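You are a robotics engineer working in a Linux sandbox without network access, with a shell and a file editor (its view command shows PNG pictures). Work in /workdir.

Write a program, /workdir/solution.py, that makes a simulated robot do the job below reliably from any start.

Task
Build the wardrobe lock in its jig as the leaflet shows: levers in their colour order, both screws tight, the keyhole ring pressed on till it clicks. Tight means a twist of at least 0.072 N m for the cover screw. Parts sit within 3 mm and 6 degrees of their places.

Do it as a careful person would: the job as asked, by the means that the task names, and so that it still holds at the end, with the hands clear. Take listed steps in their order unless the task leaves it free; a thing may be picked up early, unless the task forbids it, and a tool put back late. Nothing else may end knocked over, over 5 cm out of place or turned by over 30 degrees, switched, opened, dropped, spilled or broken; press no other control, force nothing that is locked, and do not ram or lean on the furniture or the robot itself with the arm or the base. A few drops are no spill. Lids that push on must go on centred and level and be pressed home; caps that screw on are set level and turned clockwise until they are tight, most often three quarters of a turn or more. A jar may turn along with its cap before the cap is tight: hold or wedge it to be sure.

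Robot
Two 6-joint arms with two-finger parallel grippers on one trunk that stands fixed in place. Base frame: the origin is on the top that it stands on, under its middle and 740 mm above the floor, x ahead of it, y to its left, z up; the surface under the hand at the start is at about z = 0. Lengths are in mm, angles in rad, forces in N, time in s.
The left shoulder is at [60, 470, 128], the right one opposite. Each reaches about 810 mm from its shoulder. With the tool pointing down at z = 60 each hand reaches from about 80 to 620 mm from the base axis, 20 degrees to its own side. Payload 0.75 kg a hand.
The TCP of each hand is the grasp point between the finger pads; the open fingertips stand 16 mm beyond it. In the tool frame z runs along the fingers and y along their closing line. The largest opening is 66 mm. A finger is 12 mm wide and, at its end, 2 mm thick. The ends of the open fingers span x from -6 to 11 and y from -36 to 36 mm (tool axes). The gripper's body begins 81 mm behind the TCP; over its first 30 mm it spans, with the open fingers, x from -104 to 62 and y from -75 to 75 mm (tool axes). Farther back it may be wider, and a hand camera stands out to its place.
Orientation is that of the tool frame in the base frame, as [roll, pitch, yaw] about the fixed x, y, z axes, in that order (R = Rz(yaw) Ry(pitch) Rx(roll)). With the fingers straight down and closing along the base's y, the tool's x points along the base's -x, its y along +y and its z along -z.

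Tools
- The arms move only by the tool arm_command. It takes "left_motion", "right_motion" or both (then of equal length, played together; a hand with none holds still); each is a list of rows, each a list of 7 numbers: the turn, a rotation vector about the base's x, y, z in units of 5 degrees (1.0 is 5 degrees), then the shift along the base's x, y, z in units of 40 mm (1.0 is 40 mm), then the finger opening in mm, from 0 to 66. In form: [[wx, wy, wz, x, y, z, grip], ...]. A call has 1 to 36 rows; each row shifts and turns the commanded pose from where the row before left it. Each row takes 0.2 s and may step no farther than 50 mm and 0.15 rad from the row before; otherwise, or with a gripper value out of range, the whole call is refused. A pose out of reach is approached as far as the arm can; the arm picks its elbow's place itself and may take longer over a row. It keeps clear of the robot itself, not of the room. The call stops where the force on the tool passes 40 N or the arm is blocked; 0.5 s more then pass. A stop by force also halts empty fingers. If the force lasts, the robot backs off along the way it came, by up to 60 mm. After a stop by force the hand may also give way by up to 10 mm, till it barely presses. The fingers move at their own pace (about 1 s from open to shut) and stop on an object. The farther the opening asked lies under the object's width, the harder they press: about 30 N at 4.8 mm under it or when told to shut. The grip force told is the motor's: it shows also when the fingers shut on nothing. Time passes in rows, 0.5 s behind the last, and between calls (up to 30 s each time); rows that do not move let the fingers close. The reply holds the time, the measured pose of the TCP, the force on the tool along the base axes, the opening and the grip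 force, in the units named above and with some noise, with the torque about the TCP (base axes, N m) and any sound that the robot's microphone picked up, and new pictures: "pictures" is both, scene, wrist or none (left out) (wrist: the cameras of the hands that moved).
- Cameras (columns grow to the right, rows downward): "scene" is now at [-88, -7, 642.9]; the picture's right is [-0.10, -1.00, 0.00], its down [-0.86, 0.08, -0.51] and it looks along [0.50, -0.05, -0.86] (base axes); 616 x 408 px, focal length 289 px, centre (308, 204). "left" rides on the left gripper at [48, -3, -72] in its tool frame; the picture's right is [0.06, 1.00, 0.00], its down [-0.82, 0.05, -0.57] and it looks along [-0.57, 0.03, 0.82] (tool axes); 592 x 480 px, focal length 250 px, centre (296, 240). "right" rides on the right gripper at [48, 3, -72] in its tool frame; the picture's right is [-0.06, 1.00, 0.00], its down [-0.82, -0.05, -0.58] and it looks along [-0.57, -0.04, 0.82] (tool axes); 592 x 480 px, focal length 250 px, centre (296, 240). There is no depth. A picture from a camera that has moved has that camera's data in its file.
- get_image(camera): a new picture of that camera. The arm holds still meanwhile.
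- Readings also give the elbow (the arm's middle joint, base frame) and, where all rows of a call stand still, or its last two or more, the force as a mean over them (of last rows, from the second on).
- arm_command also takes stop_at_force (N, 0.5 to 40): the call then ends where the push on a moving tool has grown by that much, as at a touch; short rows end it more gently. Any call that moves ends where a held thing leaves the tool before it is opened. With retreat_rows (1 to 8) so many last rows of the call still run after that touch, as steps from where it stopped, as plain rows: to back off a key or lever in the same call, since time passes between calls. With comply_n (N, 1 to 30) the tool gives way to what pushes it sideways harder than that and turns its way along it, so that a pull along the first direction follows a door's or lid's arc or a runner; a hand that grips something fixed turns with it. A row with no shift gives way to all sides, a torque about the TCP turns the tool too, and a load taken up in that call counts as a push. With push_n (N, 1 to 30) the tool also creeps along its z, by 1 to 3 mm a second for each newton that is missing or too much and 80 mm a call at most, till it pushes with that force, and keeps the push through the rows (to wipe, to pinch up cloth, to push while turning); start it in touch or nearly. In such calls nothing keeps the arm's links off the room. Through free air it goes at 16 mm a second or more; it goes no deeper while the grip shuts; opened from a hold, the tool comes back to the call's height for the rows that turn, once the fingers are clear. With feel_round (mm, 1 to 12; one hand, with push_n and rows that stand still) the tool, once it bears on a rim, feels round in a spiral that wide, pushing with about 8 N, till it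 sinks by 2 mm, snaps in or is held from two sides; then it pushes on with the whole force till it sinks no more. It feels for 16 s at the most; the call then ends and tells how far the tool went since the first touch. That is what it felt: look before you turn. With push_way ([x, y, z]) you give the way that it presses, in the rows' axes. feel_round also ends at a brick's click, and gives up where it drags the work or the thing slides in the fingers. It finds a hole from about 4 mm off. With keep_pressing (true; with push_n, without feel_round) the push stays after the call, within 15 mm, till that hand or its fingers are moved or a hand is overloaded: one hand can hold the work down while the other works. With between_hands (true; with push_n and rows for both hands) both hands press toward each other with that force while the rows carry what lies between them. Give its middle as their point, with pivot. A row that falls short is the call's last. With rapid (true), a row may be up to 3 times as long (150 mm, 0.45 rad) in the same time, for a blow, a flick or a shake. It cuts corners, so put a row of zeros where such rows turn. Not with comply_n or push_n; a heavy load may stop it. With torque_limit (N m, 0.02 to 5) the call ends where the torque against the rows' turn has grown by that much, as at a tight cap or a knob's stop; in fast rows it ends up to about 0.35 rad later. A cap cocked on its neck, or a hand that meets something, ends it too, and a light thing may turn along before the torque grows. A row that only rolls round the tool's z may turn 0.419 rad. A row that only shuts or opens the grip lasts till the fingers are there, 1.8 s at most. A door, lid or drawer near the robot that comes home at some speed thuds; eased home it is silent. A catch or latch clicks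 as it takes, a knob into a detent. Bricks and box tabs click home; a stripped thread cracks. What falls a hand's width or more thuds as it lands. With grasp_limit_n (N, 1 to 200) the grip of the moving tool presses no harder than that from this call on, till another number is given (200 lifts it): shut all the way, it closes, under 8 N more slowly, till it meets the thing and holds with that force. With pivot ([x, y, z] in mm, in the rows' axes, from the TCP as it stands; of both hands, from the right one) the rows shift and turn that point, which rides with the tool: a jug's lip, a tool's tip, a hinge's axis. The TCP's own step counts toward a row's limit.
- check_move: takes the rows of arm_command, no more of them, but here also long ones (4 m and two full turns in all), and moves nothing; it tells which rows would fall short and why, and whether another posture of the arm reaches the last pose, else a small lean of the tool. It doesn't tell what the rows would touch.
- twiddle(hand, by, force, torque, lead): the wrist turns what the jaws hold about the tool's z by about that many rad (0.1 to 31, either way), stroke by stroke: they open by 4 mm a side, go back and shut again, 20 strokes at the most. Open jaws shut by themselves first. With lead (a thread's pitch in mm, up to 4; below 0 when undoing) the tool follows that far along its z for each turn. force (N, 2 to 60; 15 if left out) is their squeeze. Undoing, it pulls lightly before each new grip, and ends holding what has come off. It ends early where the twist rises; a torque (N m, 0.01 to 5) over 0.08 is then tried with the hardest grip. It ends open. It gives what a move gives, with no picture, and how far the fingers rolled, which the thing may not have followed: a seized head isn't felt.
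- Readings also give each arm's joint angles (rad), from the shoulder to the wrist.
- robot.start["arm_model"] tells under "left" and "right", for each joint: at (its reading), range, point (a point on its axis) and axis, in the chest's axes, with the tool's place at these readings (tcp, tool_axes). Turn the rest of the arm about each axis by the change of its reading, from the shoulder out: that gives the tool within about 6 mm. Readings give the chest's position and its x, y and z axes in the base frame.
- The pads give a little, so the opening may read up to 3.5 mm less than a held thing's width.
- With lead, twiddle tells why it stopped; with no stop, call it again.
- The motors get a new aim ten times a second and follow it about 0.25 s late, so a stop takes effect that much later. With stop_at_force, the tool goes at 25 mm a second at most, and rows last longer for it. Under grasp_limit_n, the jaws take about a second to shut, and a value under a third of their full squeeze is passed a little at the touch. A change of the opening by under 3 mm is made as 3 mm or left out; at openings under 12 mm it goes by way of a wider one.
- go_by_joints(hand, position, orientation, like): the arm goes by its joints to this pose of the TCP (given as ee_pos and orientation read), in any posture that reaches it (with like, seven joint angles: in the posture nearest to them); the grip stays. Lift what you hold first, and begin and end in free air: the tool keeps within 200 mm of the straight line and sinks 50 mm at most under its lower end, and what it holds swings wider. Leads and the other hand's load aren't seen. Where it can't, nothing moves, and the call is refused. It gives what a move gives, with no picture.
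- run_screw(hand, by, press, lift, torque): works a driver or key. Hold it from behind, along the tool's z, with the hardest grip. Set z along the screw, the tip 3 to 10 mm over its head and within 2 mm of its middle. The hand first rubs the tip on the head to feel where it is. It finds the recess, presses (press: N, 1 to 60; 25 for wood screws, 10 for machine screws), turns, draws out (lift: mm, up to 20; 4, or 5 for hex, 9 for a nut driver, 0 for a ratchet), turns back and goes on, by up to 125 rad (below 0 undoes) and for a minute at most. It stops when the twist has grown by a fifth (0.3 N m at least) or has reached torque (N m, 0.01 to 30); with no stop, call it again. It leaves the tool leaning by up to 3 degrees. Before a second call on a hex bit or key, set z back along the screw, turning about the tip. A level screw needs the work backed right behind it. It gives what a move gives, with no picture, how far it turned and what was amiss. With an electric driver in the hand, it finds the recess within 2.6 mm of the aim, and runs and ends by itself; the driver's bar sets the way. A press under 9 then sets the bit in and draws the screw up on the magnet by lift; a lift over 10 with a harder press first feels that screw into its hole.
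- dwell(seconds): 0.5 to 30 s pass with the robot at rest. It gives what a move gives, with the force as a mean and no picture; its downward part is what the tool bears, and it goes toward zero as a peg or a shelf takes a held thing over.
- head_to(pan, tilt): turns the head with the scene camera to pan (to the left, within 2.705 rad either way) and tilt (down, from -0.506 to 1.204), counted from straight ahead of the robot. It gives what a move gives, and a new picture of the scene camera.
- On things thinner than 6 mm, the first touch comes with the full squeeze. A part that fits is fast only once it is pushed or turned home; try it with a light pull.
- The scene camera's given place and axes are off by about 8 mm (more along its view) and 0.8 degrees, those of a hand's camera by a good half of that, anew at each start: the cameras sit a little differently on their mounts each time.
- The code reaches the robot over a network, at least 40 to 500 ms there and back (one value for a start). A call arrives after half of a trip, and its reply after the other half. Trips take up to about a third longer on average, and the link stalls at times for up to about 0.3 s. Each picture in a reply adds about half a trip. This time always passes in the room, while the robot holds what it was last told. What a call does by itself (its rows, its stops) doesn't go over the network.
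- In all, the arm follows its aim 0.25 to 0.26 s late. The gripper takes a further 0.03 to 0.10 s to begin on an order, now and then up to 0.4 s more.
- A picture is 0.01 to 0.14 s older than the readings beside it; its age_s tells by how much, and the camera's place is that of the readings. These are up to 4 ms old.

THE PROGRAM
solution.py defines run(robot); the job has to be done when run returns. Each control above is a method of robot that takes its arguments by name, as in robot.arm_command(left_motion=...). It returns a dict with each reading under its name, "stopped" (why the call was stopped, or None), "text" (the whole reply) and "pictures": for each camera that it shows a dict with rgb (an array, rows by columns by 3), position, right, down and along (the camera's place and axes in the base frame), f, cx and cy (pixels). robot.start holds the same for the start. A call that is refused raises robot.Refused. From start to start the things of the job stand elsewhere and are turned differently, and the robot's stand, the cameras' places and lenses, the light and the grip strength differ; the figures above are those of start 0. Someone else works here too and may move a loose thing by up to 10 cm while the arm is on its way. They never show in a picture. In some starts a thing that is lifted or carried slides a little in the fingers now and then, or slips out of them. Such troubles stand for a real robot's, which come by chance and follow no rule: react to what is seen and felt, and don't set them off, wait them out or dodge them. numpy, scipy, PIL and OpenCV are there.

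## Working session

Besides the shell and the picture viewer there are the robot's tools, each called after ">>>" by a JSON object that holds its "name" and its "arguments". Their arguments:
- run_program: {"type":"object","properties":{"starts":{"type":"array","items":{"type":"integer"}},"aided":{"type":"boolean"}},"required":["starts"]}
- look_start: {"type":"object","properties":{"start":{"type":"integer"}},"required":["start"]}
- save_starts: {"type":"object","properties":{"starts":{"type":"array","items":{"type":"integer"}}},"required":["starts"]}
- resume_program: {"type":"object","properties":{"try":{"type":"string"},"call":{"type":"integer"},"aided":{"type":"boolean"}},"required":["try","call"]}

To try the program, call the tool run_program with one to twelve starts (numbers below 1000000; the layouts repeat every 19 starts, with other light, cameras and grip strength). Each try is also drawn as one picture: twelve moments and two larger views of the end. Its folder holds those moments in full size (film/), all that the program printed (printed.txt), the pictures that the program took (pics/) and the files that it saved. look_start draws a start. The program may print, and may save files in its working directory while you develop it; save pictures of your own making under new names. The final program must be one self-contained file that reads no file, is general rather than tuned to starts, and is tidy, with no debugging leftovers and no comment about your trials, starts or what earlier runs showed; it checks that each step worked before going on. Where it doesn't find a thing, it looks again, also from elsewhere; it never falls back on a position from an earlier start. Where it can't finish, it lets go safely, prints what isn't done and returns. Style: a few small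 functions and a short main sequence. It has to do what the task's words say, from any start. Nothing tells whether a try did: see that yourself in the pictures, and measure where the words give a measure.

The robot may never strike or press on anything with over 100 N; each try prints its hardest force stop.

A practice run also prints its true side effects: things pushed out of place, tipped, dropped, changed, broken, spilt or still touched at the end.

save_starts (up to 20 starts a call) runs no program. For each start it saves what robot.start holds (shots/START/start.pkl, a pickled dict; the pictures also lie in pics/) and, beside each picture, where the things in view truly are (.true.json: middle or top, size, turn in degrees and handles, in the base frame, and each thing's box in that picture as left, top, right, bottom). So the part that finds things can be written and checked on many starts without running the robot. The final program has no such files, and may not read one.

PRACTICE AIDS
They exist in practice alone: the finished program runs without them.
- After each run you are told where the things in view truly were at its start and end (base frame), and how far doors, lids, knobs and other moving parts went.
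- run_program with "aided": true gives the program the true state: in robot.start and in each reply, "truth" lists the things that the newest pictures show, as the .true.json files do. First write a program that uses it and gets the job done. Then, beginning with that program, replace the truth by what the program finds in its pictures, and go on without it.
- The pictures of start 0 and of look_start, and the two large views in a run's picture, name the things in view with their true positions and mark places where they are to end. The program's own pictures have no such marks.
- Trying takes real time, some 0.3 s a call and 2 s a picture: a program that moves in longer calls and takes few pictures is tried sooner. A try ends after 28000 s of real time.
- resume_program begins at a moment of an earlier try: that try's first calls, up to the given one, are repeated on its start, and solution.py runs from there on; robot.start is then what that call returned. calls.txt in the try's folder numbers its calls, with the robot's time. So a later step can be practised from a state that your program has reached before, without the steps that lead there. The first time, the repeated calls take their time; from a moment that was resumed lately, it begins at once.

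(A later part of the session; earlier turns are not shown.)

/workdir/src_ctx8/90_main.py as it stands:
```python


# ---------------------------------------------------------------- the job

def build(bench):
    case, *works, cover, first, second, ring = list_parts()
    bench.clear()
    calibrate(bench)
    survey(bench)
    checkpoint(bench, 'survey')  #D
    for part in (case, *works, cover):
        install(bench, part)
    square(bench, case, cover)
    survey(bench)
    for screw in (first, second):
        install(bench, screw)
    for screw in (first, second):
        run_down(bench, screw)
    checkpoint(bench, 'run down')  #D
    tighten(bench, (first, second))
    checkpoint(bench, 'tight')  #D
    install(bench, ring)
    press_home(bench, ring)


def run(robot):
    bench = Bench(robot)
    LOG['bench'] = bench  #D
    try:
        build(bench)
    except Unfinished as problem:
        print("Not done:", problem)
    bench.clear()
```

```bash
cd /workdir && ls && wc -l src/* && cat build.sh && cat src/85_fasten.py src/90_main.py
```

```text
arm0.py
arm1.py
base0.py
build.sh
cases.py
dev.py
drops.py
ds.py
dump.py
exp.py
exp0.py
exp_reduced.py
fit_bolt.py
fit_case.py
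fit_driver.py
fit_finger.py
fit_lever.py
fit_screw.py
gt.pkl
gt.py
hooks.py
kin0.py
last.sh
mont.py
mv.py
n.sh
names.py
pics
plot.py
res.py
runs
shots
solution.py
src
src_ctx5
src_ctx6
src_ctx7
src_ctx8
src_ctx9
start0
sub.py
t.py
t2.py
tdriver.py
tints.pkl
tp.py
tplan.py
trec.py
tsc.py
tscrew.py
tscrew2.py
up.py
v
   20 src/00_head.py
   47 src/10_geometry.py
  111 src/20_shape.py
   30 src/22_loft.py
   68 src/25_parts.py
  102 src/27_catalog.py
  176 src/30_view.py
   48 src/32_search.py
   56 src/35_fingers.py
   59 src/40_kin.py
  190 src/45_arm.py
  119 src/50_bench.py
  109 src/55_calibrate.py
  170 src/60_find.py
   75 src/65_plan.py
  253 src/70_handle.py
   51 src/80_driver.py
  144 src/85_fasten.py
   51 src/90_main.py
 1879 total
#!/bin/bash
# build.sh [extra files...]
cd /workdir; cat src/*.py "$@" > solution.py; python -c "import ast;ast.parse(open('/workdir/solution.py').read())"; wc -l solution.py


# ---------------------------------------------------------------- turning and pressing

TRAVEL = 5.7  # of a screw, from where its thread takes until it is down
WOUND = -2.75  # the last joint's angle, counted clockwise, at which a stroke begins
FIRM = 0.18  # N m at the wrist: what the screws need, the wrist's own friction and a margin


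def over(arm, tip, point, roll):
    """The tool's pose with the tip on the point, the wrist as straight above it as the arm allows, and the last joint at roll."""
    wrist = shift(z=-arm.chain.hand)
    reach = apply(inv(wrist), tip)
    across = np.cross(unit((point - arm.chain.shoulder) * (1, 1, 0)), (0, 0, 1))
    for lean in range(9):
        T = pose(point) @ turn(across, lean) @ DOWN @ shift(z=-norm(reach)) @ inv(wrist)
        if within_reach(arm.joints(raised(T, 12))):
            break
    T = arm.tool_at(np.r_[arm.joints(T)[:5], roll * arm.chain.sense])
    return T @ wrist @ from_twist(np.r_[0, 0, 0, np.cross(unit(reach), (0, 0, 1))]) @ inv(wrist)


def hover(bench, tip, place, opening, roll):
    """Bring the handier arm's open fingers over a place in the lock. Returns the arm and its tool's pose there."""
    point = apply(bench.jig, place)
    arm = min(bench.arms, key=lambda arm: bench.strain(arm, over(arm, tip, point, roll)) + norm(arm.chain.shoulder - point) / 100)
    arm.opening = opening
    bench.go(arm, raised(over(arm, tip, point, roll), 30))
    return arm, over(arm, tip, apply(sight_lock(bench, arm.look())[1], place), roll)


def square(bench, cover):
    """Line the cover up with the case by closing the fingers across both, at the end that its pins leave loose.

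    False if it is not in place then.
    """
    grasp = [shift(-33, 0, RIM) @ turn("z", yaw) @ turn("y", pitch) @ DOWN @ pose((0, 0, 3) - TIP)
             for pitch in (0, -10, 10, -20, 20) for yaw in (0, 180)]
    arm, grasp = min(((arm, T) for arm in bench.arms for T in grasp), key=lambda way: bench.strain(way[0], bench.jig @ way[1]) + 9 * way[1][2, 0] ** 2)
    arm.opening = OPEN
    bench.go(arm, raised(bench.jig @ grasp, 30))
    T = bench.solids(sight_lock(bench, arm.look())[0])[1][1] @ grasp
    arm.settle(raised(T, 14))
    left = arm.lower(T, 3)
    arm.rest_on_friction()
    arm.grip(0)
    note(' square', left, arm.width, tw(inv(T) @ arm.tool))  #D
    let_go(arm, OPEN)
    return seated(bench, arm, cover)


def run_down(bench, screw):
    """Turn the screw down with the fingers until it bears on the cover. False if it is not in its hole then."""
    pinch = np.array([0.5, 0, 16])
    arm, T = hover(bench, pinch, (*screw.seat[:2, 3], RIM + 3), 18, WOUND)
    for _ in range(2):
        arm.settle(raised(T, 14), [pinch], tolerance=0.8)
        arm.lower(T, 2)
        arm.rest_on_friction()
        for _ in range(4):
            arm.spin(0, -2 * WOUND)
            note('  spun', arm.width, apply(arm.tool, pinch) - apply(T, pinch), np.degrees(arm.read[5]), arm.twist)  #D
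            arm.spin(18, 2 * WOUND)
        arm.lift(20)
    return seated(bench, arm, screw, shift(z=-TRAVEL) @ screw.seat)


def aim_driver(bench, arm, screw):
    """Bring the driver's tip just over the screw. Returns the tool's pose on the screw."""
    place = apply(screw.seat, (0, 0, 12 - TRAVEL))
    head = apply(bench.jig, place)
    for height, tolerance in ((12, 2), (7, 0.6)):
        arm.settle(raised(over(arm, arm.held[:3, 3], head, WOUND), height), [arm.held[:3, 3]], tolerance, rise=14)
        sight_driver(arm)
        head = apply(sight_lock(bench, arm.view(), [(SCREWDRIVER, arm.tool @ arm.held)])[1], place)
        note(' tip', (arm.tool @ arm.held)[:3, 3] - head)  #D
    return over(arm, arm.held[:3, 3], head, WOUND)


def stroke(arm, tip, T):
    """Bear on the screw with the driver's tip and turn step by step. True once the screw is tight."""
    arm.lower(T)
    arm.send(arm.rows(arm.aim + arm.load(7, tip), 3))
    start = apply(arm.tool, tip)
    for _ in range(27):
        arm.send(arm.rolling(0.2, tip))
        note('  rolled', apply(arm.tool, tip) - apply(T, tip), arm.twist)  #D
        if norm((apply(arm.tool, tip) - start)[:2]) > 4:
            return False
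        if arm.twist > 0.7 * FIRM and np.mean([arm.send(arm.rest()) * arm.twist for _ in range(5)]) > FIRM:
            return True
    return False


def drive(bench, arm, loose):
    """Tighten the loose screws with the held driver, striking each off the list once it is tight."""
    for _ in range(16):
        if not loose:
            return
        if abs(pitch_of(arm.held)) > 14:
            stand_driver(bench, arm)
            continue
        T = aim_driver(bench, arm, loose[0])
        loose[:] = loose[1:] + loose[:1] * (not stroke(arm, arm.held[:3, 3], T))
        arm.send(arm.rows(np.r_[arm.aim[:5], arm.read[5] - 0.02 * arm.chain.sense]))
        arm.lift(22)
        arm.look(); note(' stroke', len(loose), screws())  #D


def tighten(bench, screws):
    """Tighten the screws with the driver, put the driver back and see that it lies there."""
    loose, last = list(screws), None
    for _ in range(5):
        try:
            arm = fetch(bench, DRIVER, last)
            drive(bench, arm, loose)
            home = return_driver(bench, arm)
            last = find(bench, DRIVER, home)
            if norm(apply(last - home, (0, 0, 100))) < 35 and last[:3, 2] @ home[:3, 2] > 0.93:
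                break
        except Slipped as slip:
            arm, last = slip.args
            let_go(arm, OPEN)
    else:
        raise Unfinished("the screwdriver could not be kept in hand")
    if loose:
        raise Unfinished(f"the {loose[0].name} is not tight")


def press_home(bench, ring):
    """Press on the ring's top with the fingertips until it clicks. False if it is not in place then."""
    for force in (20, 30, 30, 30):
        arm, T = hover(bench, TIP, apply(ring.seat, (0, 0, 8)), 13.5, 0)
        arm.settle(raised(T, 14), tolerance=0.7)
        arm.lower(raised(T, 1))
        arm.send(arm.rest(20), push_n=force, push_way=[0, 0, -1])
        note('  pressed', force, tw(inv(T) @ arm.tool), arm.reply[arm.hand + '_contact_force'], arm.width)  #D
        arm.aim = arm.read
        arm.lift(45)
        if not seated(bench, arm, ring):
            return False
        if any(arm.clicked for arm in bench.arms):
            return True
    raise Unfinished("the keyhole ring did not click")


# ---------------------------------------------------------------- the job

def secure(bench, part, work):
    """Do the work that fixes a seated part, and seat the part anew if that unseats it."""
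    for _ in range(3):
        if work(bench, part):
            checkpoint(bench, part.name + ' secured')  #D
            return
        install(bench, part, bench.jig @ part.seat)
    raise Unfinished(f"the {part.name} does not stay in place")


def build(bench, parts):
    *works, cover, first, second, ring = parts
    bench.clear()
    calibrate(bench)
    survey(bench)
    checkpoint(bench, 'survey')  #D
    for part in (*works, cover):
        install(bench, part)
    secure(bench, cover, square)
    survey(bench)
    for screw in (first, second):
        install(bench, screw)
    for screw in (first, second):
        secure(bench, screw, run_down)
    tighten(bench, (first, second))
    checkpoint(bench, 'tight')  #D
    for arm in bench.arms:
        arm.clicked = False
    install(bench, ring)
    secure(bench, ring, press_home)


def run(robot):
    bench, parts = Bench(robot), list_parts()
    LOG['bench'] = bench  #D
    try:
        build(bench, parts)
        print("Done: the lock is built, both screws are tight and the keyhole ring has clicked.")
    except (Unfinished, robot.Refused) as problem:
        missing = [part.name for part in parts if part not in bench.built]
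        print(f"Not done: {problem}. Parts that are not in the lock: {', '.join(missing) or 'none'}.")
        for arm in bench.arms:
            if arm.held is not None:
                arm.held = None
                arm.lower(shift(z=TIP[2] + 3))
                let_go(arm, arm.width + APPROACH)
    bench.clear()
```

```bash
cd /workdir && cat src/70_handle.py
```

```text
# ---------------------------------------------------------------- taking and seating a part

def holding(arm, part):
    return -np.clip(0.2 * part.width, 1.3, 4) < arm.width - part.width < np.clip(0.18 * part.width, 1.3, 3.5)


def take(bench, arm, part, T, grasp):
    """Pick the part up. False if that failed and the hand is empty and clear, None if the part is not there."""
    arm.opening = min(OPEN, part.width + APPROACH)
    bench.go(arm, backed(T @ grasp, 26))
    view = arm.look()
    fit = locate([view], part.shape, [T], 12, spread(4, 1, 1, 3), bench.solids())
    note(' hover', fit.score, fit.count, (fit.T - T)[:3, 3])  #D
    if fit.score < part.plain - 0.05:
        return None
    tool = fit.T @ grasp
    if arm.settle(backed(tool, 18), tolerance=0.9) and (left := arm.lower(tool, 2)) < part.depth + 0.5 + 4 * abs(tool[2, 0]):
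        arm.rest_on_friction()
        arm.grip(0)
        note(' grip', left, arm.width, (inv(tool) @ arm.tool)[:3, 3])  #D
        if holding(arm, part):
            held = inv(arm.tool) @ fit.T
            arm.held = shift(y=-apply(held, part.grip)[1]) @ held
            bench.origins.setdefault(part, (fit.T, arm.held))
            if not (arm.lift(40) and holding(arm, part)):
                raise Slipped(arm, fit.T)
            return True
        arm.grip(part.width + APPROACH)
    else: note(' blocked', (inv(tool) @ arm.tool)[:3, 3])  #D
    arm.lift(40)
    return False


def bare_spots(bench):
    """Places in the middle of the table, those that look the most like bare wood first."""
    clutter = np.ones(TABLE.shape[:2], "f4")
    for view in bench.views:
        pixels = view.project(TABLE)
        seen = open_table(bench) & (view.sample(view.free, pixels) > 0) & (norm(TABLE - view.eye, axis=2) < 450)
        clutter[seen] = np.minimum(clutter, norm(view.sample(view.contrast, pixels), axis=2))[seen]
    for _, _, (low, _, high, _) in TRAYS.slabs:
        at = apply(inv(bench.jig), TABLE)[..., :2]
        clutter[((at > low) & (at < high)).all(2)] = 1
    clutter = cv2.dilate(cv2.blur(clutter, (3, 3)), np.ones((31, 31))) + (norm(TABLE - (260, 0, 0), axis=2) / 900) ** 2
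    return TABLE[::20, ::20].reshape(-1, 3)[clutter[::20, ::20].ravel().argsort()]


def let_go(arm, opening):
    arm.held = None
    arm.rest_on_friction()
    arm.grip(opening)
    arm.lift(45)


def layings(part, held):
    """The ways to lay the held part on the table, each with a cost.

    A part may be let go aslant, to fall over the rest of the way. The last resort is to leave it as it hangs.
    """
    ways = [(part.rests[0], 0)] * (part.shape is not SCREW) + [(DOWN @ held, 80)]
    for tilt, cost in [(tilt_of(part.rests[0]) or 90, 0), (102, 35), (125, 42)] * part.round:
        ways.append((min((turn("y", tilt) @ turn("z", spin) for spin in range(0, 360, 10)), key=lambda R: (R @ inv(held))[2, 2]), cost))
    for axis, tilt in [("x", 45), ("x", 52), ("y", 55), ("y", 65), ("y", 73), ("y", 80), ("y", 86), ("y", 180)] * (part.thickness > 0):
        ways += [(turn(axis, sign * tilt), 0.3 * (tilt % 180)) for sign in (1, -1)]
    return [(pose(-apply(R, part.middle) * (1, 1, 0)) @ resting(part, R), cost) for R, cost in ways]


def set_down(bench, arm, part):
    """Lay the held part where it can be taken in a better way. Returns its new pose."""
    def cost(choice):
        place, extra = choice
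        strain = bench.strain(arm, place @ inv(arm.held), 55)
        strain += max(0, *(shape.depth(apply(inv(bench.jig) @ place, part.shape.points)) for shape in (JIG, TRAYS)))
        return strain + (extra or min((plan[0] for plan in (plans(bench, part, place, relay=25) if strain < 5 else ())), default=30))
    choices = [(pose(spot) @ turn("z", yaw) @ lying, extra) for spot in bare_spots(bench)[:4]
               for lying, extra in layings(part, arm.held) for yaw in range(0, 360, 45)]
    place, extra = min(choices, key=cost)
    note(' relay', cost((place, extra)), place[:3, 3], tilt_of(place))  #D
    bench.go(arm, backed(place @ inv(arm.held), 25))
    arm.lower(place @ inv(arm.held), 4)
    let_go(arm, part.width + APPROACH + 20 * (extra > 0))
    return place


def fetch(bench, part, last=None):
    """Pick the part up in a way that suits its use. Returns the arm."""
    failed, mistaken, relay = [], [], RELAY
    for attempt in range(8):
        last = find(bench, part, last, mistaken)
        kind = as_it_lies(part, last)
        if not (ways := plans(bench, kind, last, failed, relay)):
            mistaken.append(last)
            continue
        cost, arm, grasp = ways[0]
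        note(' plan', arm.hand, cost, np.degrees(np.arctan2(grasp[2, 0], -grasp[2, 2])), apply(grasp, TIP))  #D
        if not (taken := take(bench, arm, kind, last, grasp)):
            mistaken += [last] * (taken is None and attempt > 0)
            failed.append(last @ grasp)
        elif placing(bench, arm, kind, inv(arm.held))[0] < relay + 2:
            return arm
        else:
            last, relay = set_down(bench, arm, part), relay + RELAY
    raise Unfinished(f"the {part.name} could not be picked up")


def sight_lock(bench, view, hand=()):
    """The poses of the jig and of the lock's frame in the view, the latter by the case and the cover if they are there."""
    fits = [locate([view], JIG, [bench.jig], span, spread(2, 1, 0.5, 1), bench.solids()[1:] + list(hand), keep=1) for span in (0, 5)]
    jig = lock = max(fits, key=lambda fit: fit.merit - 0.015 * norm((fit.T - bench.jig)[:3, 3])).T
    for part, T in bench.built.items():
        if part.shape in (CASE, COVER):
            others = [solid for solid in bench.solids(jig) if solid[0] is not part.shape] + list(hand)
            T = fit_edges([view], part.shape, jig @ T, spread(0.4, 0.2, 0.15, 0.3), others, (2, 1.5, 1, 1, 0.7, 0.7)).T
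            lock = T @ inv(part.seat)
    return jig, lock


def sight_held(arm, view, part):
    """Correct the part's pose in the fingers, where it may have slid or swivelled."""
    if not holding(arm, part):
        raise Slipped(arm, arm.tool @ arm.held)
    T, about = arm.tool @ arm.held, arm.tool @ pose(apply(arm.held, part.grip))
    swivel = 0.1 if part.shape is SCREW else 1  # a screw is seen end on, which tells nothing of its lean
    sigma = [1.5, 0.7, 0.8, *rad([1.5, 1.5, 3]) * swivel]

    def merit(fit):
        slide = to_twist(inv(about) @ fit.T @ inv(T) @ about) / [3, 0.7, 3, *rad([2, 15 * swivel, 4])]
        return fit.merit - 0.04 * norm(slide)
    fits = [fit_edges([view], part.shape, T, sigma, reaches=(reach, 2, 1.5, 1, 1, 0.7, 0.7), about=about) for reach in (2, 4)]
    if max(fits, key=merit).score < part.plain + 0.12:
        slid = [about @ shift(x, 0, z) @ turn("y", a * swivel) @ inv(about) @ T
                for x in (-3, 0, 3) for z in (-3, 0, 3) for a in range(-24, 25, 6)]
        fits += [fit_edges([view], part.shape, guess, sigma, reaches=(2, 1.5, 1, 1, 0.7, 0.7), about=about)
                 for guess in search_edges(view, part.shape, slid, lattice(1.2, 0.6), keep=5)]
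    fit = max(fits, key=merit)
    note(' held', fit.score, fit.count, tw(inv(about) @ fit.T @ inv(T) @ about), true(part))  #D
    arm.held = inv(arm.tool) @ fit.T


def line_up(bench, arm, part, seat):
    """Bring the held part just over its seat. Returns the tool's pose at the seat, or None if that failed."""
    for attempt in range(5):
        view = arm.look()
        sight_held(arm, view, part)
        goal = sight_lock(bench, view, [(part.shape, arm.tool @ arm.held)])[1] @ seat @ inv(arm.held)
        keys = apply(arm.held, part.keys)
        miss = apply(arm.tool, keys) - apply(goal, keys)
        note(' miss', miss.ravel())  #D
        if attempt and norm(miss[:, :2], axis=1).max() < part.play * (1.3 + 0.4 * attempt):
            return goal
        if not np.isfinite(bench.strain(arm, goal)):
            return None
        arm.settle(raised(goal, part.entry + 9), keys, tolerance=part.play)
    return None


def slide_on(bench, arm, part, seat):
    """Lower the held part onto its pins, as far as the fingers have room. True once it is on."""
    for aside in (0, -0.7, 0.7, -1.3, 1.3):
        if (goal := line_up(bench, arm, part, shift(y=aside) @ seat)) is None:
            break
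        short = clash(goal, part, bench.solids(), RELEASE)
        left = arm.lower(raised(goal, short), part.entry - short, search=True)
        note(' lower', short, left, (apply(arm.tool @ arm.held, part.keys) - apply(goal @ arm.held, part.keys))[:, :2].ravel())  #D
        if left < (8 if part.shape is BOLT else min(3, 0.3 * part.entry)):
            return True
        arm.lift(20)
    return False


def feel_in(bench, arm, screw, seat):
    """Touch the cover with the held screw, then seek its hole until it sinks well below that. True once it is in."""
    sunk = None
    for _ in range(6):
        if (goal := line_up(bench, arm, screw, shift(y=7 * (sunk is None)) @ seat)) is None:
            break
        if sunk is None:
            sunk = raised(goal, arm.lower(goal, screw.entry + 2) - 4.4)
        elif arm.lower(sunk, 6, search=True) < 1:
            return True
        arm.lift(15)
    return False


def put(bench, arm, part):
    """Carry the held part to its seat and set it in. False if it would not go in."""
    tool = placing(bench, arm, part, inv(arm.held))[1]
    seat = part.seat @ turn("z", yaw_of(inv(bench.jig) @ tool @ arm.held) * part.round)
    bench.go(arm, raised(tool, part.entry + 14))
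    return (feel_in if part.shape is SCREW else slide_on)(bench, arm, part, seat)


def shows_through(view, shape, T, solids):
    """How plainly the view shows the solids' edges that the shape would hide at T."""
    found = [np.zeros(20)]
    for other, place in solids:
        points, tangents = visible_edges(view, other, place, solids)
        hidden = shape.hides(apply(inv(T) @ place, points), apply(inv(T), view.eye))
        if hidden.any():
            offset, strength, _ = edge_terms(view, points[hidden], tangents[hidden], place, 1)
            found.append(strength * np.exp(-0.5 * offset ** 2))
    return np.concatenate(found).mean()


def sight_seat(bench, view, part, seat):
    """The part's pose in the jig's frame if the view shows it on the seat, else None."""
    jig, lock = sight_lock(bench, view)
    seat, solids = lock @ seat, bench.solids(jig)
    fit = locate([view], part.shape, [seat], 1, spread(0.7, 2, 2, 3), solids, np.arange(0, part.entry + 2, 1.5))
    keys = [part.middle] if part.round else part.keys
    off = norm(np.cross(apply(fit.T - seat, keys), unit(apply(seat, keys) - view.eye)), axis=1).max()
    askew = max(tilt_of(inv(seat) @ fit.T), abs(yaw_of(inv(seat) @ fit.T)) * (not part.round))
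    sure = judge([view], part, fit).belief if "lever" in part.name else fit.score + 0.1 * part.round
    hollow = part.shape is COVER and shows_through(view, COVER, fit.T, solids) > 0.45
    note('seated', sure, 'off', off, 'askew', askew, hollow, true(part))  #D
    return inv(jig) @ fit.T if sure > 0.55 and off < part.leeway and askew < 5.5 and not hollow else None


def seated(bench, arm, part, seat=None):
    """Look at the lock from aslant, in doubt from two sides. If the part is in place, note it as built."""
    seat, middle = part.seat if seat is None else seat, apply(bench.jig, (0, 0, 15))
    choices = [(cost, T, unit(apply(T, arm.mount[:3, 3]) - middle)) for cost, T in bench.viewpoints(arm, middle, 165)]
    costs = np.array([cost + 12 * abs(ray[2] - 0.88) + 0.2 * norm(arm.joints(T) - arm.aim) + 2 * abs(T[:3, 1] @ bench.jig[:3, 1])
                      for cost, T, ray in choices])
    bench.built.pop(part, None)
    for _ in range(2):
        _, T, way = choices[costs.argmin()]
        view = bench.view_from(arm, T)
        if (place := sight_seat(bench, view, part, seat)) is not None:
            bench.built[part], bench.lock_views = place if part.shape in (CASE, COVER) else seat, [view]
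            return True
        costs += [4 * ray @ way for _, _, ray in choices]
    return False


def install(bench, part, last=None):
    """Put the part in its place and see that it sits there."""
    for _ in range(6):
        try:
            arm = fetch(bench, part, last)
            if not put(bench, arm, part):
                last = set_down(bench, arm, part)
                continue
            last = arm.tool @ arm.held
        except Slipped as slip:
            arm, last = slip.args
        let_go(arm, part.width + RELEASE)
        if norm((last - bench.jig @ part.seat)[:2, 3]) < 15 and seated(bench, arm, part):
            checkpoint(bench, part.name)  #D
            return
    raise Unfinished(f"the {part.name} could not be seated")
```

```bash
cd /workdir && cat src/45_arm.py src/00_head.py src/10_geometry.py
```

```text
# ---------------------------------------------------------------- the arms

LOW = np.array([-0.9, -0.3, 0.5, -1.4, 0.3, -2.93])
HIGH = np.array([2.3, 1.12, 2.9, 1.4, 2.05, 2.93])
WIND_UP = np.array([0.012, 0.02, 0, 0.015, 0, 0.015])  # loads the joints that hardly turn on the way down
SLACK = np.array([0.005, 0.028, 0.018, 0.008, 0.011, 0.008])  # what friction swallows when a joint turns back
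STIFFNESS = np.array([150, 260, 300, 57, 85, 50])  # N m / rad
OPEN = 66


class Unfinished(Exception):
    """The job cannot be taken further."""


class Slipped(Exception):
    """A held thing has left the fingers. The arguments are the arm and the thing's last pose."""


def within_reach(q):
    return bool((q > LOW).all() and (q < HIGH).all())


def raised(T, z):
    return shift(z=z) @ T


def backed(T, z):
    """The tool's pose raised by z. If its closing line is steep, it is drawn back along the pads."""
    closing = T[:3, 1] * (0.26 < abs(T[2, 1]) < 0.85)
    way = (0, 0, 1) - closing * closing[2]
    return pose(z * way / way[2]) @ T


class Arm:
    """One arm. Joint angles are as the motors read them; poses are true ones, once calibrated."""

    def __init__(self, robot, hand):
        self.robot, self.hand, self.reply, self.clicked = robot, hand, robot.start, False
        self.chain, self.offsets, self.opening = Chain(robot.start, hand), np.zeros(6), OPEN
        self.back = np.ones(6)  # the way that each joint would turn to undo the last descent
        self.held = None  # the pose of the held thing in the tool's frame
        self.aim, self.picture = self.read, robot.start["pictures"][hand]
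        self.mount = inv(self.tool) @ View(self.picture).camera
        self.home = self.joints(shift(380, -420 * self.chain.sense, 230) @ DOWN)

    @property
    def read(self):
        R = Rotation.from_euler("xyz", self.reply[self.hand + "_orientation"]).as_matrix()
        return self.chain.joints(pose(self.reply[self.hand + "_ee_pos"], R))

    @property
    def tool(self):
        return self.tool_at(self.read)

    @property
    def width(self):
        return self.reply[self.hand + "_width"]

    @property
    def twist(self):
        """The torque against a clockwise turn of the hand."""
        return -self.chain.tool(self.read)[:3, 2] @ self.reply[self.hand + "_wrist_torque"]

    def tool_at(self, q):
        return self.chain.tool(q + self.offsets)

    def joints(self, T):
        return self.chain.joints(T) - self.offsets

    def rows(self, q, count=None):
        """Rows that take the aim to the joint angles q."""
        def steps(n):
            poses = [self.chain.tool(between) for between in np.linspace(self.aim, q, n + 1)]
            return np.array([np.r_[to_twist(b @ inv(a))[3:] / rad(5), (b - a)[:3, 3] / 40]
                             for a, b in zip(poses, poses[1:])])
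        longest = norm(steps(6).reshape(6, 2, 3), axis=2).max(0)
        rows = steps(max(count or 1, int(6 * (longest / (1.55, 0.9)).max()) + 1))
        self.aim = np.array(q)
        return [[*row, self.opening] for row in rows.tolist()]

    def rest(self, count=1):
        return [[0.0] * 6 + [self.opening]] * count

    def send(self, rows, **options):
        """Play the rows. False if they were cut short; the aim is then where the arm stands."""
        for first in range(0, len(rows), 36):
            self.reply = self.robot.arm_command(**{self.hand + "_motion": rows[first:first + 36]}, **options)
            self.clicked |= any("heard" in line and ("snap" in line or "click" in line) for line in self.reply["text"].split("\n"))
            if self.reply["stopped"] or "out of reach" in self.reply["text"]:
                self.aim = self.read
                if self.held is not None and "left the tool" in self.reply["text"]:
                    last, self.held = self.tool @ self.held, None
                    raise Slipped(self, last)
                return False
        return True

    def grip(self, opening):
        self.opening = float(np.clip(opening, 0, OPEN))
        self.send(self.rest(2))

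    def look(self):
        self.picture = self.robot.get_image(camera=self.hand)["pictures"][self.hand]
        return self.view()

    def view(self):
        view = View(self.picture, self.tool @ self.mount)
        view.arm, view.tool = self, self.tool
        mask_fingers(view, view.tool, self.width)
        return view

    def descent(self, T, rise):
        """Rows that come down on T from above, with every joint loaded the way it will go on."""
        top, middle, end = (self.joints(backed(T, z)) for z in (rise, 0.55 * rise, 0))
        self.back = np.where(middle > end - 1e-6, 1, -1)
        return self.rows(top + WIND_UP * self.back, 2) + self.rest() + self.rows(middle, 2) + self.rows(end, 4)

    def settle(self, T, points=(TIP,), tolerance=0.6, rise=32):
        """Come down on T again and again until the points (in the tool's frame) are on their places."""
        for attempt in range(6):
            if not self.send(self.descent(T, rise)):
                return False
            miss = apply(self.tool, points) - apply(T, points)
            aside = norm(miss[:, :2], axis=1).max()
            if aside < tolerance * (1 + 0.15 * attempt) and -4 < miss[0, 2] < 6 or attempt and aside > 6:
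                break
            self.aim += (self.read - self.aim) * max(1 / (attempt + 1.3), 0.4)
        note('  settle', attempt + 1, miss[0])  #D
        self.aim = self.read
        return aside < 6

    def circle(self, radius):
        """Rows that swing the fingertips once round a circle by the wrist alone."""
        start, middle = self.aim, self.aim + SLACK * self.back * (0, 0, 0, 0.5, 0.5, 0)
        turns = [np.array([0, 0, 0, a, b, 0]) / self.chain.hand for a, b in arc(0, 0, radius)[::2]]
        return sum((self.rows(middle + turned) for turned in turns), []) + self.rows(start)

    def lower(self, T, free=0, search=False):
        """Go straight down to T's height, stepwise from free mm above it, or until the hand is held up.

        With search, a hand that is held up circles ever wider for a way in. Returns the height that is left.
        """
        left, lag, circles = self.tool[2, 3] - T[2, 3], 0, 0
        trace = [left]  #D
        while left > 0.8 and (circles < 5 if search else lag < 3.5):
            step = max(left - free, np.clip(left, 1.6, 2.5)) if lag < 1 else 2 if lag < 3.5 else 0.6
            rows = self.rows(self.joints(backed(self.tool_at(self.aim), -step)), int(step / 4) + 1)
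            circles = (circles + 1) * (search and lag > 2)
            if not self.send(rows + (self.circle(0.7 + 0.7 * circles) if circles else [])):
                return self.tool[2, 3] - T[2, 3]
            before, left, free = left, self.tool[2, 3] - T[2, 3], np.inf
            lag = max(0, lag + 0.65 * min(step, 2.5) - (before - left))
            trace.append(left)  #D
        note('   down', trace)  #D
        return left

    def load(self, force, point=TIP):
        """The lead of the aim that makes the point (in the tool's frame) bear straight down with that force."""
        places, axes, tool = self.chain.frames(self.read + self.offsets)
        return (np.cross(apply(tool, point) - places, (0, 0, -force / 1000)) * axes).sum(1) / STIFFNESS

    def spin(self, opening, by):
        """Move the fingers, then turn the hand briskly clockwise by that many rad."""
        self.grip(opening)
        row = [*(self.chain.tool(self.aim)[:3, 2] * by / 16 / rad(5)).tolist(), 0, 0, 0, self.opening]
        self.aim[5] += by * self.chain.sense
        self.send([row] * 16, rapid=True)

    def rolling(self, by, point):
        """Rows that turn the hand clockwise by that many rad, about the line from the wrist to the point."""
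        axis, count = unit(np.add(point, (0, 0, self.chain.hand))), int(abs(by) / 0.135) + 1
        step = pose(point) @ from_twist(np.r_[0, 0, 0, axis * by / count]) @ inv(pose(point))
        return sum((self.rows(self.joints(self.tool_at(self.aim) @ step)) for _ in range(count)), [])

    def slack(self, share):
        """The lead of the aim that takes up so much of the joints' friction on the way up."""
        way = np.tanh((self.joints(raised(self.tool, 10)) - self.read) / 0.003)
        return share * SLACK * way + (1 - way ** 2) * (self.aim - self.read)

    def rest_on_friction(self):
        """Stop pulling downward, so that a jolt does not let the hand sink."""
        self.send(self.rows(self.read + self.slack(0.5)))

    def lift(self, height=32):
        """Go straight up, taking up the joints' slack first."""
        tool, lead, rows = self.tool, self.slack(1), []
        for z in np.linspace(0, height, 5):
            rows += self.rows(np.clip(self.joints(raised(tool, z)) + lead, LOW - 0.1, HIGH + 0.08))
        return self.send(rows)
"""Builds the six-lever wardrobe lock in its jig.

Every part is found by fitting its edges to the hand cameras' pictures. The jig is the
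world's reference: seeing it calibrates each arm, and every part is steered onto its
seat by measuring the held part and the jig in the same picture.
Lengths are in mm. Poses are 4x4 matrices.
"""
from dataclasses import dataclass, replace
from functools import cached_property
from types import SimpleNamespace

import cv2
import numpy as np
from scipy.interpolate import PchipInterpolator
from scipy.optimize import least_squares
from scipy.spatial.transform import Rotation

inv = np.linalg.inv
norm = np.linalg.norm
rad = np.radians


# ---------------------------------------------------------------- poses

def pose(p=(0, 0, 0), R=np.eye(3)):
    T = np.eye(4)
    T[:3, :3], T[:3, 3] = R, p
    return T


def shift(x=0.0, y=0.0, z=0.0):
    return pose((x, y, z))


def turn(axis, degrees):
    """Turn about 'x', 'y', 'z' or a unit vector."""
    axis = np.eye(3)["xyz".index(axis)] if isinstance(axis, str) else np.asarray(axis)
    return pose(R=cv2.Rodrigues(axis * rad(degrees))[0])


def from_twist(x):
    return pose(x[:3], cv2.Rodrigues(np.array(x[3:], float))[0])


def to_twist(T):
    return np.r_[T[:3, 3], Rotation.from_matrix(T[:3, :3]).as_rotvec()]


def apply(T, points):
    return np.asarray(points, float) @ T[:3, :3].T + T[:3, 3]


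def unit(v):
    return v / np.maximum(norm(v, axis=-1, keepdims=True), 1e-9)


def yaw_of(T):
    return np.degrees(np.arctan2(T[1, 0], T[0, 0]))


def tilt_of(T):
    return np.degrees(np.arccos(np.clip(T[2, 2], -1, 1)))


def spread(xy, z, tilt, yaw):
    """Standard deviations of a pose, from mm and degrees."""
    return np.array([xy, xy, z, rad(tilt), rad(tilt), rad(yaw)])
```

```bash
cd /workdir && cat src/27_catalog.py src/25_parts.py src/65_plan.py
```

```text
@dataclass(eq=False)
class Part:
    """What the program knows of a part. Points are in the part's own frame."""
    name: str
    shape: Shape
    seat: np.ndarray  # its pose in the lock
    entry: float  # how far above its seat it first meets the lock
    keys: list  # the points that have to be lined up
    grip: tuple  # the point between the pads
    depth: float  # how far the fingertips reach past that point
    width: float
    paint: tuple  # its tint against that of wood
    patch: list  # points that show the paint
    size: tuple  # the length and breadth of the painted patch
    levels: tuple  # heights at which it may rest
    rests: tuple = (np.eye(4),)  # the ways it may lie
    leans: tuple = ()  # further tilts that it may have
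    holds: tuple = ()  # other places to grip it, from grip, that serve to move it out of a corner
    thickness: float = 0  # its width when it is gripped by its faces
    round: bool = False
    play: float = 0.5  # how well it has to be lined up
    leeway: float = 1.6  # how far from its seat it may seem to sit
    plain: float = 0.58  # the least belief in a fit that shows the part plainly
    fallen: bool = False

    @property
    def middle(self):
        return np.mean(self.patch, 0)


STEEL, BRASS = (-0.35, -0.07, 0.25), (0.33, 0.35, 0.3)
LEVERS = [("red", 16, (0.35, -0.75, -0.17)), ("white", 13, (-0.34, -0.08, 0.55)), ("blue", 18, (-0.87, -0.19, -0.05)),
          ("purple", 14, (-0.54, -0.76, -0.05)), ("green", 17, (-0.39, 0.58, -0.15)), ("black", 15, (-0.34, -0.13, -0.4))]
PROPPED = [turn("x", a) @ turn("y", b) for a in (-7, 0, 7) for b in (-7, 0, 7)]


def dots(xs, ys, z):
    return [(x, y, z) for x in xs for y in ys]


def list_parts():
    """The parts in the leaflet's order."""
    rolled = [turn("x", a) for a in (-45, -33, -20, 0, 20, 33, 45)]
    parts = [
        Part("case", CASE, np.eye(4), 9.7, dots((-25, 25), [0], 0), (0, 0, 15), 6, 58,
             STEEL, dots(range(-30, 31, 15), (-9, 0, 14), FLOOR), (104, 58), (0, 10), leans=PROPPED,
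             holds=dots((-25, 25), [0], 0), thickness=RIM, play=0.8),
        Part("bolt", BOLT, shift(-11, 10, FLOOR), 26, [(-41, 0, 0), (15, 0, 0)], (-50, 0, 11), 4, 19.6,
             STEEL, dots((-15, 10, 22, 32), (-2, 6), 3) + dots((-48, -36), (-5, 5), 17), (110, 20), (0, 12, 22),
             leans=PROPPED, holds=[(16, 0, 0), (36, 0, -8), (75, 0, -8)], thickness=17),
        Part("key barrel", BARREL, shift(*KEY, FLOOR), 14.5, [(0, 0, 0)], (0, 0, 22), 4.5, 12,
             BRASS, loop(arc(0, 0, 4.2), 28), (12, 12), (0, 10), round=True, plain=0.52),
        Part("guide sleeve", SLEEVE, shift(*GUIDE, FLOOR), 14.5, [(0, 0, 0)], (0, 0, 13.5), 3.5, 10.7,
             (-0.26, -0.07, -0.5), loop(arc(0, 0, 4), 17), (11, 11), (0, 10), round=True)]
    for i, (colour, belly, paint) in enumerate(LEVERS):
        z = FLOOR + 3 + LEAF * i
        parts.append(Part(colour + " lever", lever_shape(belly), shift(*PIVOT, z), 29 - z, [(0, 0, 0)], (-5, 0, 1.2), 3, 19,
                          paint, dots([-51], (-6, 0, 6), 2) + dots((-44, -36, -28), (-8, 8.3), 2), (34, 24), (0, 12, 22),
                          leans=rolled, holds=[(-44, 0, 0)], thickness=LEAF))
    parts.append(Part("cover", COVER, shift(z=RIM), 10, [(*KEY, 0), (*PIVOT, 0)], (0, 0, 1), 2.5, 58,
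                      STEEL, dots((-40, -20, 0, 20, 42), (-5, 3, 20), 2), (104, 58), (0, 12, 22),
                      leans=PROPPED, holds=dots((-25, 25), [0], 0), thickness=2))
    for side, boss in zip(("first", "second"), BOSSES):
        parts.append(Part(side + " screw", SCREW, shift(*boss, RIM - 2), 4, [(0, 0, 0)], (0, 0, 11.5), 2.5, 8.6,
                          (-0.27, -0.03, 0.1), [(0, 0, z) for z in (3, 5, 7, 10, 11, 12)], (14, 7), (0, 10),
                          rests=[shift(z=1.9) @ turn("y", 75)], round=True, leeway=2.3, plain=0.45))
    parts.append(Part("keyhole ring", RING, shift(*KEY, RIM + 2), 8, [(0, 0, 0)], (0, 0, 4.5), 3, 22,
                      BRASS, loop(arc(0, 0, 8), 8), (22, 22), (0, 10), round=True, leeway=2.3, plain=0.52))
    return parts


def resting(part, R):
    """The pose of the part turned by R with its lowest point on the table."""
    return shift(z=-apply(R, part.shape.points)[:, 2].min()) @ R


def tumbled(part, on_jig):
    """The part as it may lie after a fall."""
    if part is DRIVER:
        turns = [turn("y", a) for a in (-95, -87, -80)]
    elif part.round:
        turns = [turn("y", a) for a in {RING: (0, 30, 90, 180), SCREW: (0, 40, 75, 180), SLEEVE: (0, 30, 60, 90),
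                                        BARREL: (0, 30, 60, 90, 120)}[part.shape]]
    else:
        turns = [turn("x", a) for a in (0, -22, 22, 180)] + [turn("y", a) for a in (-15, 15)]
        turns += [turn("x", a) for a in (-90, -55, 55, 90) if part.width < 30]
    return replace(part, rests=[resting(part, R) for R in turns], levels=(2, 13, 24, 35) if on_jig else (0, 13), leans=PROPPED, fallen=True)


def as_it_lies(part, T):
    """The part, or if it lies on its side, the part with a grip on its upper edge."""
    if not part.thickness or abs(T[2, 1]) < 0.74:
        return part
    return replace(part, width=part.thickness, holds=part.holds[:1],
                   grip=(part.grip[0], np.sign(T[2, 1]) * (part.width / 2 - 4), part.thickness / 2))


DRIVER = Part("screwdriver", SCREWDRIVER, shift(53, 12, 13) @ turn("z", 180), 0, [(0, 0, 0)], (0, 0, 165), 8, 31.3,
              (-0.39, -0.04, -0.2), dots([13], (-6, 0, 6), 135) + dots([14], (-6, 0, 6), 176), (62, 32), (0,),
              rests=[shift(z=6) @ turn("y", -87)], plain=0.5)


# ---------------------------------------------------------------- the parts
# The lock's frame has its origin under the middle of the case and x toward the levers' pivot.

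PIVOT, KEY, GUIDE, BOSSES = (32, 10), (0, -16.5), (-31, -6.3), [(-41, -18), (41, -18)]
FLOOR, RIM, LEAF = 3.0, 21.0, 2.4


def pin(x, y, r, tip, z0, z1, taper=3.0):
    return x, y, 0, [(r, z0), (r, z1 - taper), (tip, z1)]


def uprights(outline, z0, z1):
    return [[(x, y, z0), (x, y, z1)] for x, y in outline]


def jig_shape():
    pins = [(36, 33.3), (-36, 33.3), (36, -33.3), (-36, -33.3), (-56.4, -13.95), (56.4, -12.1)]
    mark = [(-88.9, 9.95), (-67.7, 0.45), (-67.7, 19.45)]
    return Shape([(-10.5, -0.8, box(-89.8, 89.8, -51.3, 51.3))], [pin(x, y, 3.8, 2.15, 0, 9.7, 8.3) for x, y in pins],
                 [loop(mark, 0.25), loop(arc(-78, -40, 7.7), 0.9), loop(arc(78, 40, 7.7), 0.9)], 2.5, False)


def case_shape():
    inner = [(-49, 26), (49, 26), (49, -26), (-49, -26), (-49, -0.3)]
    wall = ([(-52, -0.3)] + arc(-48.7, -25.7, 3.3, 180, 270) + arc(48.7, -25.7, 3.3, -90, 0)
            + arc(48.7, 25.7, 3.3, 0, 90) + arc(-48.7, 25.7, 3.3, 90, 180)
            + [(-52, 20.6), (-49, 20.6)] + inner)
    posts = [pin(*PIVOT, 2.9, 2.1, FLOOR, 29), pin(*KEY, 2.9, 2.1, FLOOR, 17.5), pin(*GUIDE, 2.4, 1.5, FLOOR, 17.5)]
    bosses = [(x, y, 2.1, [(5.1, FLOOR), (5.1, RIM)]) for x, y in BOSSES]
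    lines = [loop(box(-52, 52, -29, 29, 3.3), 0.6), [(x, y, FLOOR) for x, y in inner]]
    return Shape([(0, RIM, wall)], posts + bosses, lines, 2, False)


def bolt_shape():
    plate = [(-26.8, -10), (6.5, -10), (6.5, -5), (15.8, -5), (15.8, -10), (55, -10), (55, 10), (-26.8, 10)]
    head, stump = box(-55, -26.8, -9.7, 9.7), box(-0.4, 2.7, -0.6, 2.6)
    return Shape([(0, 3, plate, box(38, 47.7, -3.15, 3.15)), (0, 16.9, head), (3, 17.3, stump)],
                 lines=uprights(head, 0, 16.9) + uprights(stump, 3, 17.3))


def lever_shape(belly):
    """A lever with its origin in the pivot hole. Its belly and its gate go with its colour."""
    gate = belly - 15.6
    outline = (arc(0, 0, 9, -85, 85) + [(-21.6, 11)] + arc(-52, 8, 3, 90, 180) + arc(-52, -8, 3, 180, 270)
               + [(-45, -11), (-37, -belly), (-27, -belly), (-17.5, -10.2)])
    window = [(-46.7, -3.75), (-36.8, -3.75), (-36.8, gate - 1), (-32.8, gate - 1), (-32.8, -5), (-25.9, -5),
              (-25.9, 6.3), (-32.8, 6.3), (-32.8, gate + 1), (-36.8, gate + 1), (-36.8, 4.65), (-46.7, 4.65)]
    return Shape([(0, LEAF, outline, window, arc(0, 0, 3.3))], (), [[(-20.9, -10, LEAF), (-20.9, 10, LEAF)]], 1.2, False)


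def cover_shape():
    holes = [arc(*PIVOT, 3.3), arc(*KEY, 6.25)] + [arc(x, y, 2.5) for x, y in BOSSES]
    return Shape([(0, 2, box(-52, 52, -29, 29, 3.4), *holes)], feet=False)


JIG, CASE, BOLT, COVER = jig_shape(), case_shape(), bolt_shape(), cover_shape()
TRAYS = Shape([(-12, 0, box(-345, -135, -55, 136)), (-12, -2, box(-114, 114, 100, 150)), (-12, 0, box(135, 286, -60, 175))], cell=0.5)
BARREL = Shape(lathes=[(0, 0, 3.05, [(5.9, 0), (5.9, 26.7), (5.1, 28)])], lines=[loop(arc(0, 0, 5.9), 26.7)])
SLEEVE = Shape(lathes=[(0, 0, 2.6, [(5.35, 0), (5.35, 17)])])
RING = Shape(lathes=[(0, 0, 6.1, [(10.9, 0), (10.9, 6.8), (9.9, 8)])], lines=[loop(arc(0, 0, 10.9), 6.8), loop(arc(0, 0, 6.1), 0)])
SCREW = Shape(lathes=[(0, 0, 0, [(1.4, 0), (2.05, 0.6), (2.05, 9.6), (4.15, 9.6), (4.15, 12.8), (3.1, 14)])],
              lines=[loop(arc(0, 0, 4.15), z) for z in (9.6, 12.8)], step=1)
SCREWDRIVER = Loft([(0, 0.7, 0), (5, 2.75, 0), (14, 2.75, 0), (99.9, 2.75, 0)]
                   + [(z, r, 0.08) for z, r in ((100.4, 7.4), (103.4, 11.55), (108.4, 12.4), (115, 11.6), (124.7, 11.75),
                                                (142, 14.3), (165, 15.1), (186.5, 15.3), (196, 14), (201.5, 9.1), (204, 1))],
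                   seams=[2, 8, 11])


# ---------------------------------------------------------------- choosing a grasp

def grasp_pose(part, yaw, pitch):
    """The tool's pose in the part's frame, turned about the part's axis and pitched about the closing line."""
    at = pose(part.grip) @ turn("x", -90 * np.sign(part.grip[1]))
    return at @ turn("z", yaw) @ turn("y", pitch) @ DOWN @ pose((0, 0, part.depth) - TIP)


def grasps(part, T):
    """The ways to grip the part as it lies, each with a cost."""
    if part is DRIVER:
        return [(grasp_pose(part, roll, pitch), (roll / 18) ** 2 + ((pitch - 79) / 18) ** 2)
                for roll in (0, -12, 12, -24, 24) for pitch in range(71, 120, 8)]
    if tilt_of(T) > (150 if part.round else 120) and not part.grip[1]:  # to be turned over: aslant, from beyond its end
        ways = [pose(aside) @ grasp_pose(part, yaw, pitch) for aside in [(0, 0, 0), *part.holds]
                for yaw in range(0, 360, 15 if part.round else 180) for pitch in range(132, 229, 6)]
        return [(T, 20 * (T[2, 2] - 0.67 if part.round or T[0, 2] * (apply(T, TIP) - part.shape.points.mean(0))[0] < -5 else 0.4)) for T in ways]
    if not part.round:
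        return [(pose(aside) @ grasp_pose(part, yaw, pitch), (pitch / 25) ** 2 + 1.5 * (yaw > 0) * (part.width == 19))
                for aside in [(0, 0, 0), *part.holds] for yaw in (0, 180) for pitch in (0, -8, 8, -16, 16, -24, 24, -32, 32)]
    if tilt_of(T) < 30:
        part = replace(part, depth=1.2) if part.shape is SCREW else part
        return [(grasp_pose(part, yaw, pitch), (pitch / 25) ** 2) for yaw in range(0, 360, 15) for pitch in (0, -10, 10, -20, 20, -30, 30)]
    up = np.degrees(np.arctan2(T[2, 1], T[2, 0]))
    return [(grasp_pose(part, up + roll + 180 * (side < 0), side * pitch), (roll / 20) ** 2 + min(4, ((pitch - 42) / 15) ** 2) + 0.8 * (side < 0))
            for roll in (0, -12, 12, -24, 24) for side in (1, -1) for pitch in range(30, 91, 5)]


def clash(tool, part, solids, play):
    """How much higher the tool has to stay for the fingers, opened by play, to clear the solids."""
    points = apply(tool, np.vstack([finger_points(part.width + more) for more in (1.5, play)]))
    return max(0, *(shape.depth(apply(inv(T), points)) for shape, T in solids))


def seats(bench, part):
    return [bench.jig @ part.seat @ turn("z", yaw) for yaw in (range(0, 360, 15) if part.round else [0])]


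def placing(bench, arm, part, grasp):
    """The cheapest way to seat the part that is held so: cost and the tool's pose."""
    if part is DRIVER:
        return 0 if arm is bench.arms[0] else np.inf, None
    best = np.inf, None
    for seat in seats(bench, part) if norm(apply(grasp, TIP) - part.grip) < part.depth + 7 and not part.grip[1] else ():
        tool = seat @ grasp
        cost = bench.strain(arm, tool, 32 + part.entry)
        if cost < best[0]:
            cost += 0.3 * clash(tool, part, bench.solids(), RELEASE)
            best = min(best, (cost, tool), key=lambda pair: pair[0])
    return best


def plans(bench, part, T, failed=(), relay=RELAY):
    """The ways to take the part from T to its seat, cheapest first: cost, arm and grasp."""
    found, known = [], {}
    for arm in bench.arms:
        for grasp, cost in grasps(part, T):
            tool = T @ grasp
            cost += bench.strain(arm, tool, 55)
            if np.isfinite(cost):
                cost += 0.5 * clash(tool, part, bench.solids() + [(TRAYS, bench.jig)], APPROACH)
                cost += sum(2 * np.exp(-norm(to_twist(inv(other) @ tool) / spread(30, 30, 15, 15)) ** 2) for other in failed)
                key = arm, round(grasp[2, 0], 2) if part.round else grasp.tobytes()
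                if key not in known:
                    known[key] = placing(bench, arm, part, grasp)[0]
                found.append((cost + min(known[key], relay), arm, grasp))
    return sorted(found, key=lambda plan: plan[0])


def handiest(bench, part, T):
    """The arm that is best placed to take the part."""
    ways = plans(bench, part, T)
    return ways[0][1] if ways else min(bench.arms, key=lambda arm: norm(arm.chain.shoulder - T[:3, 3]))
```

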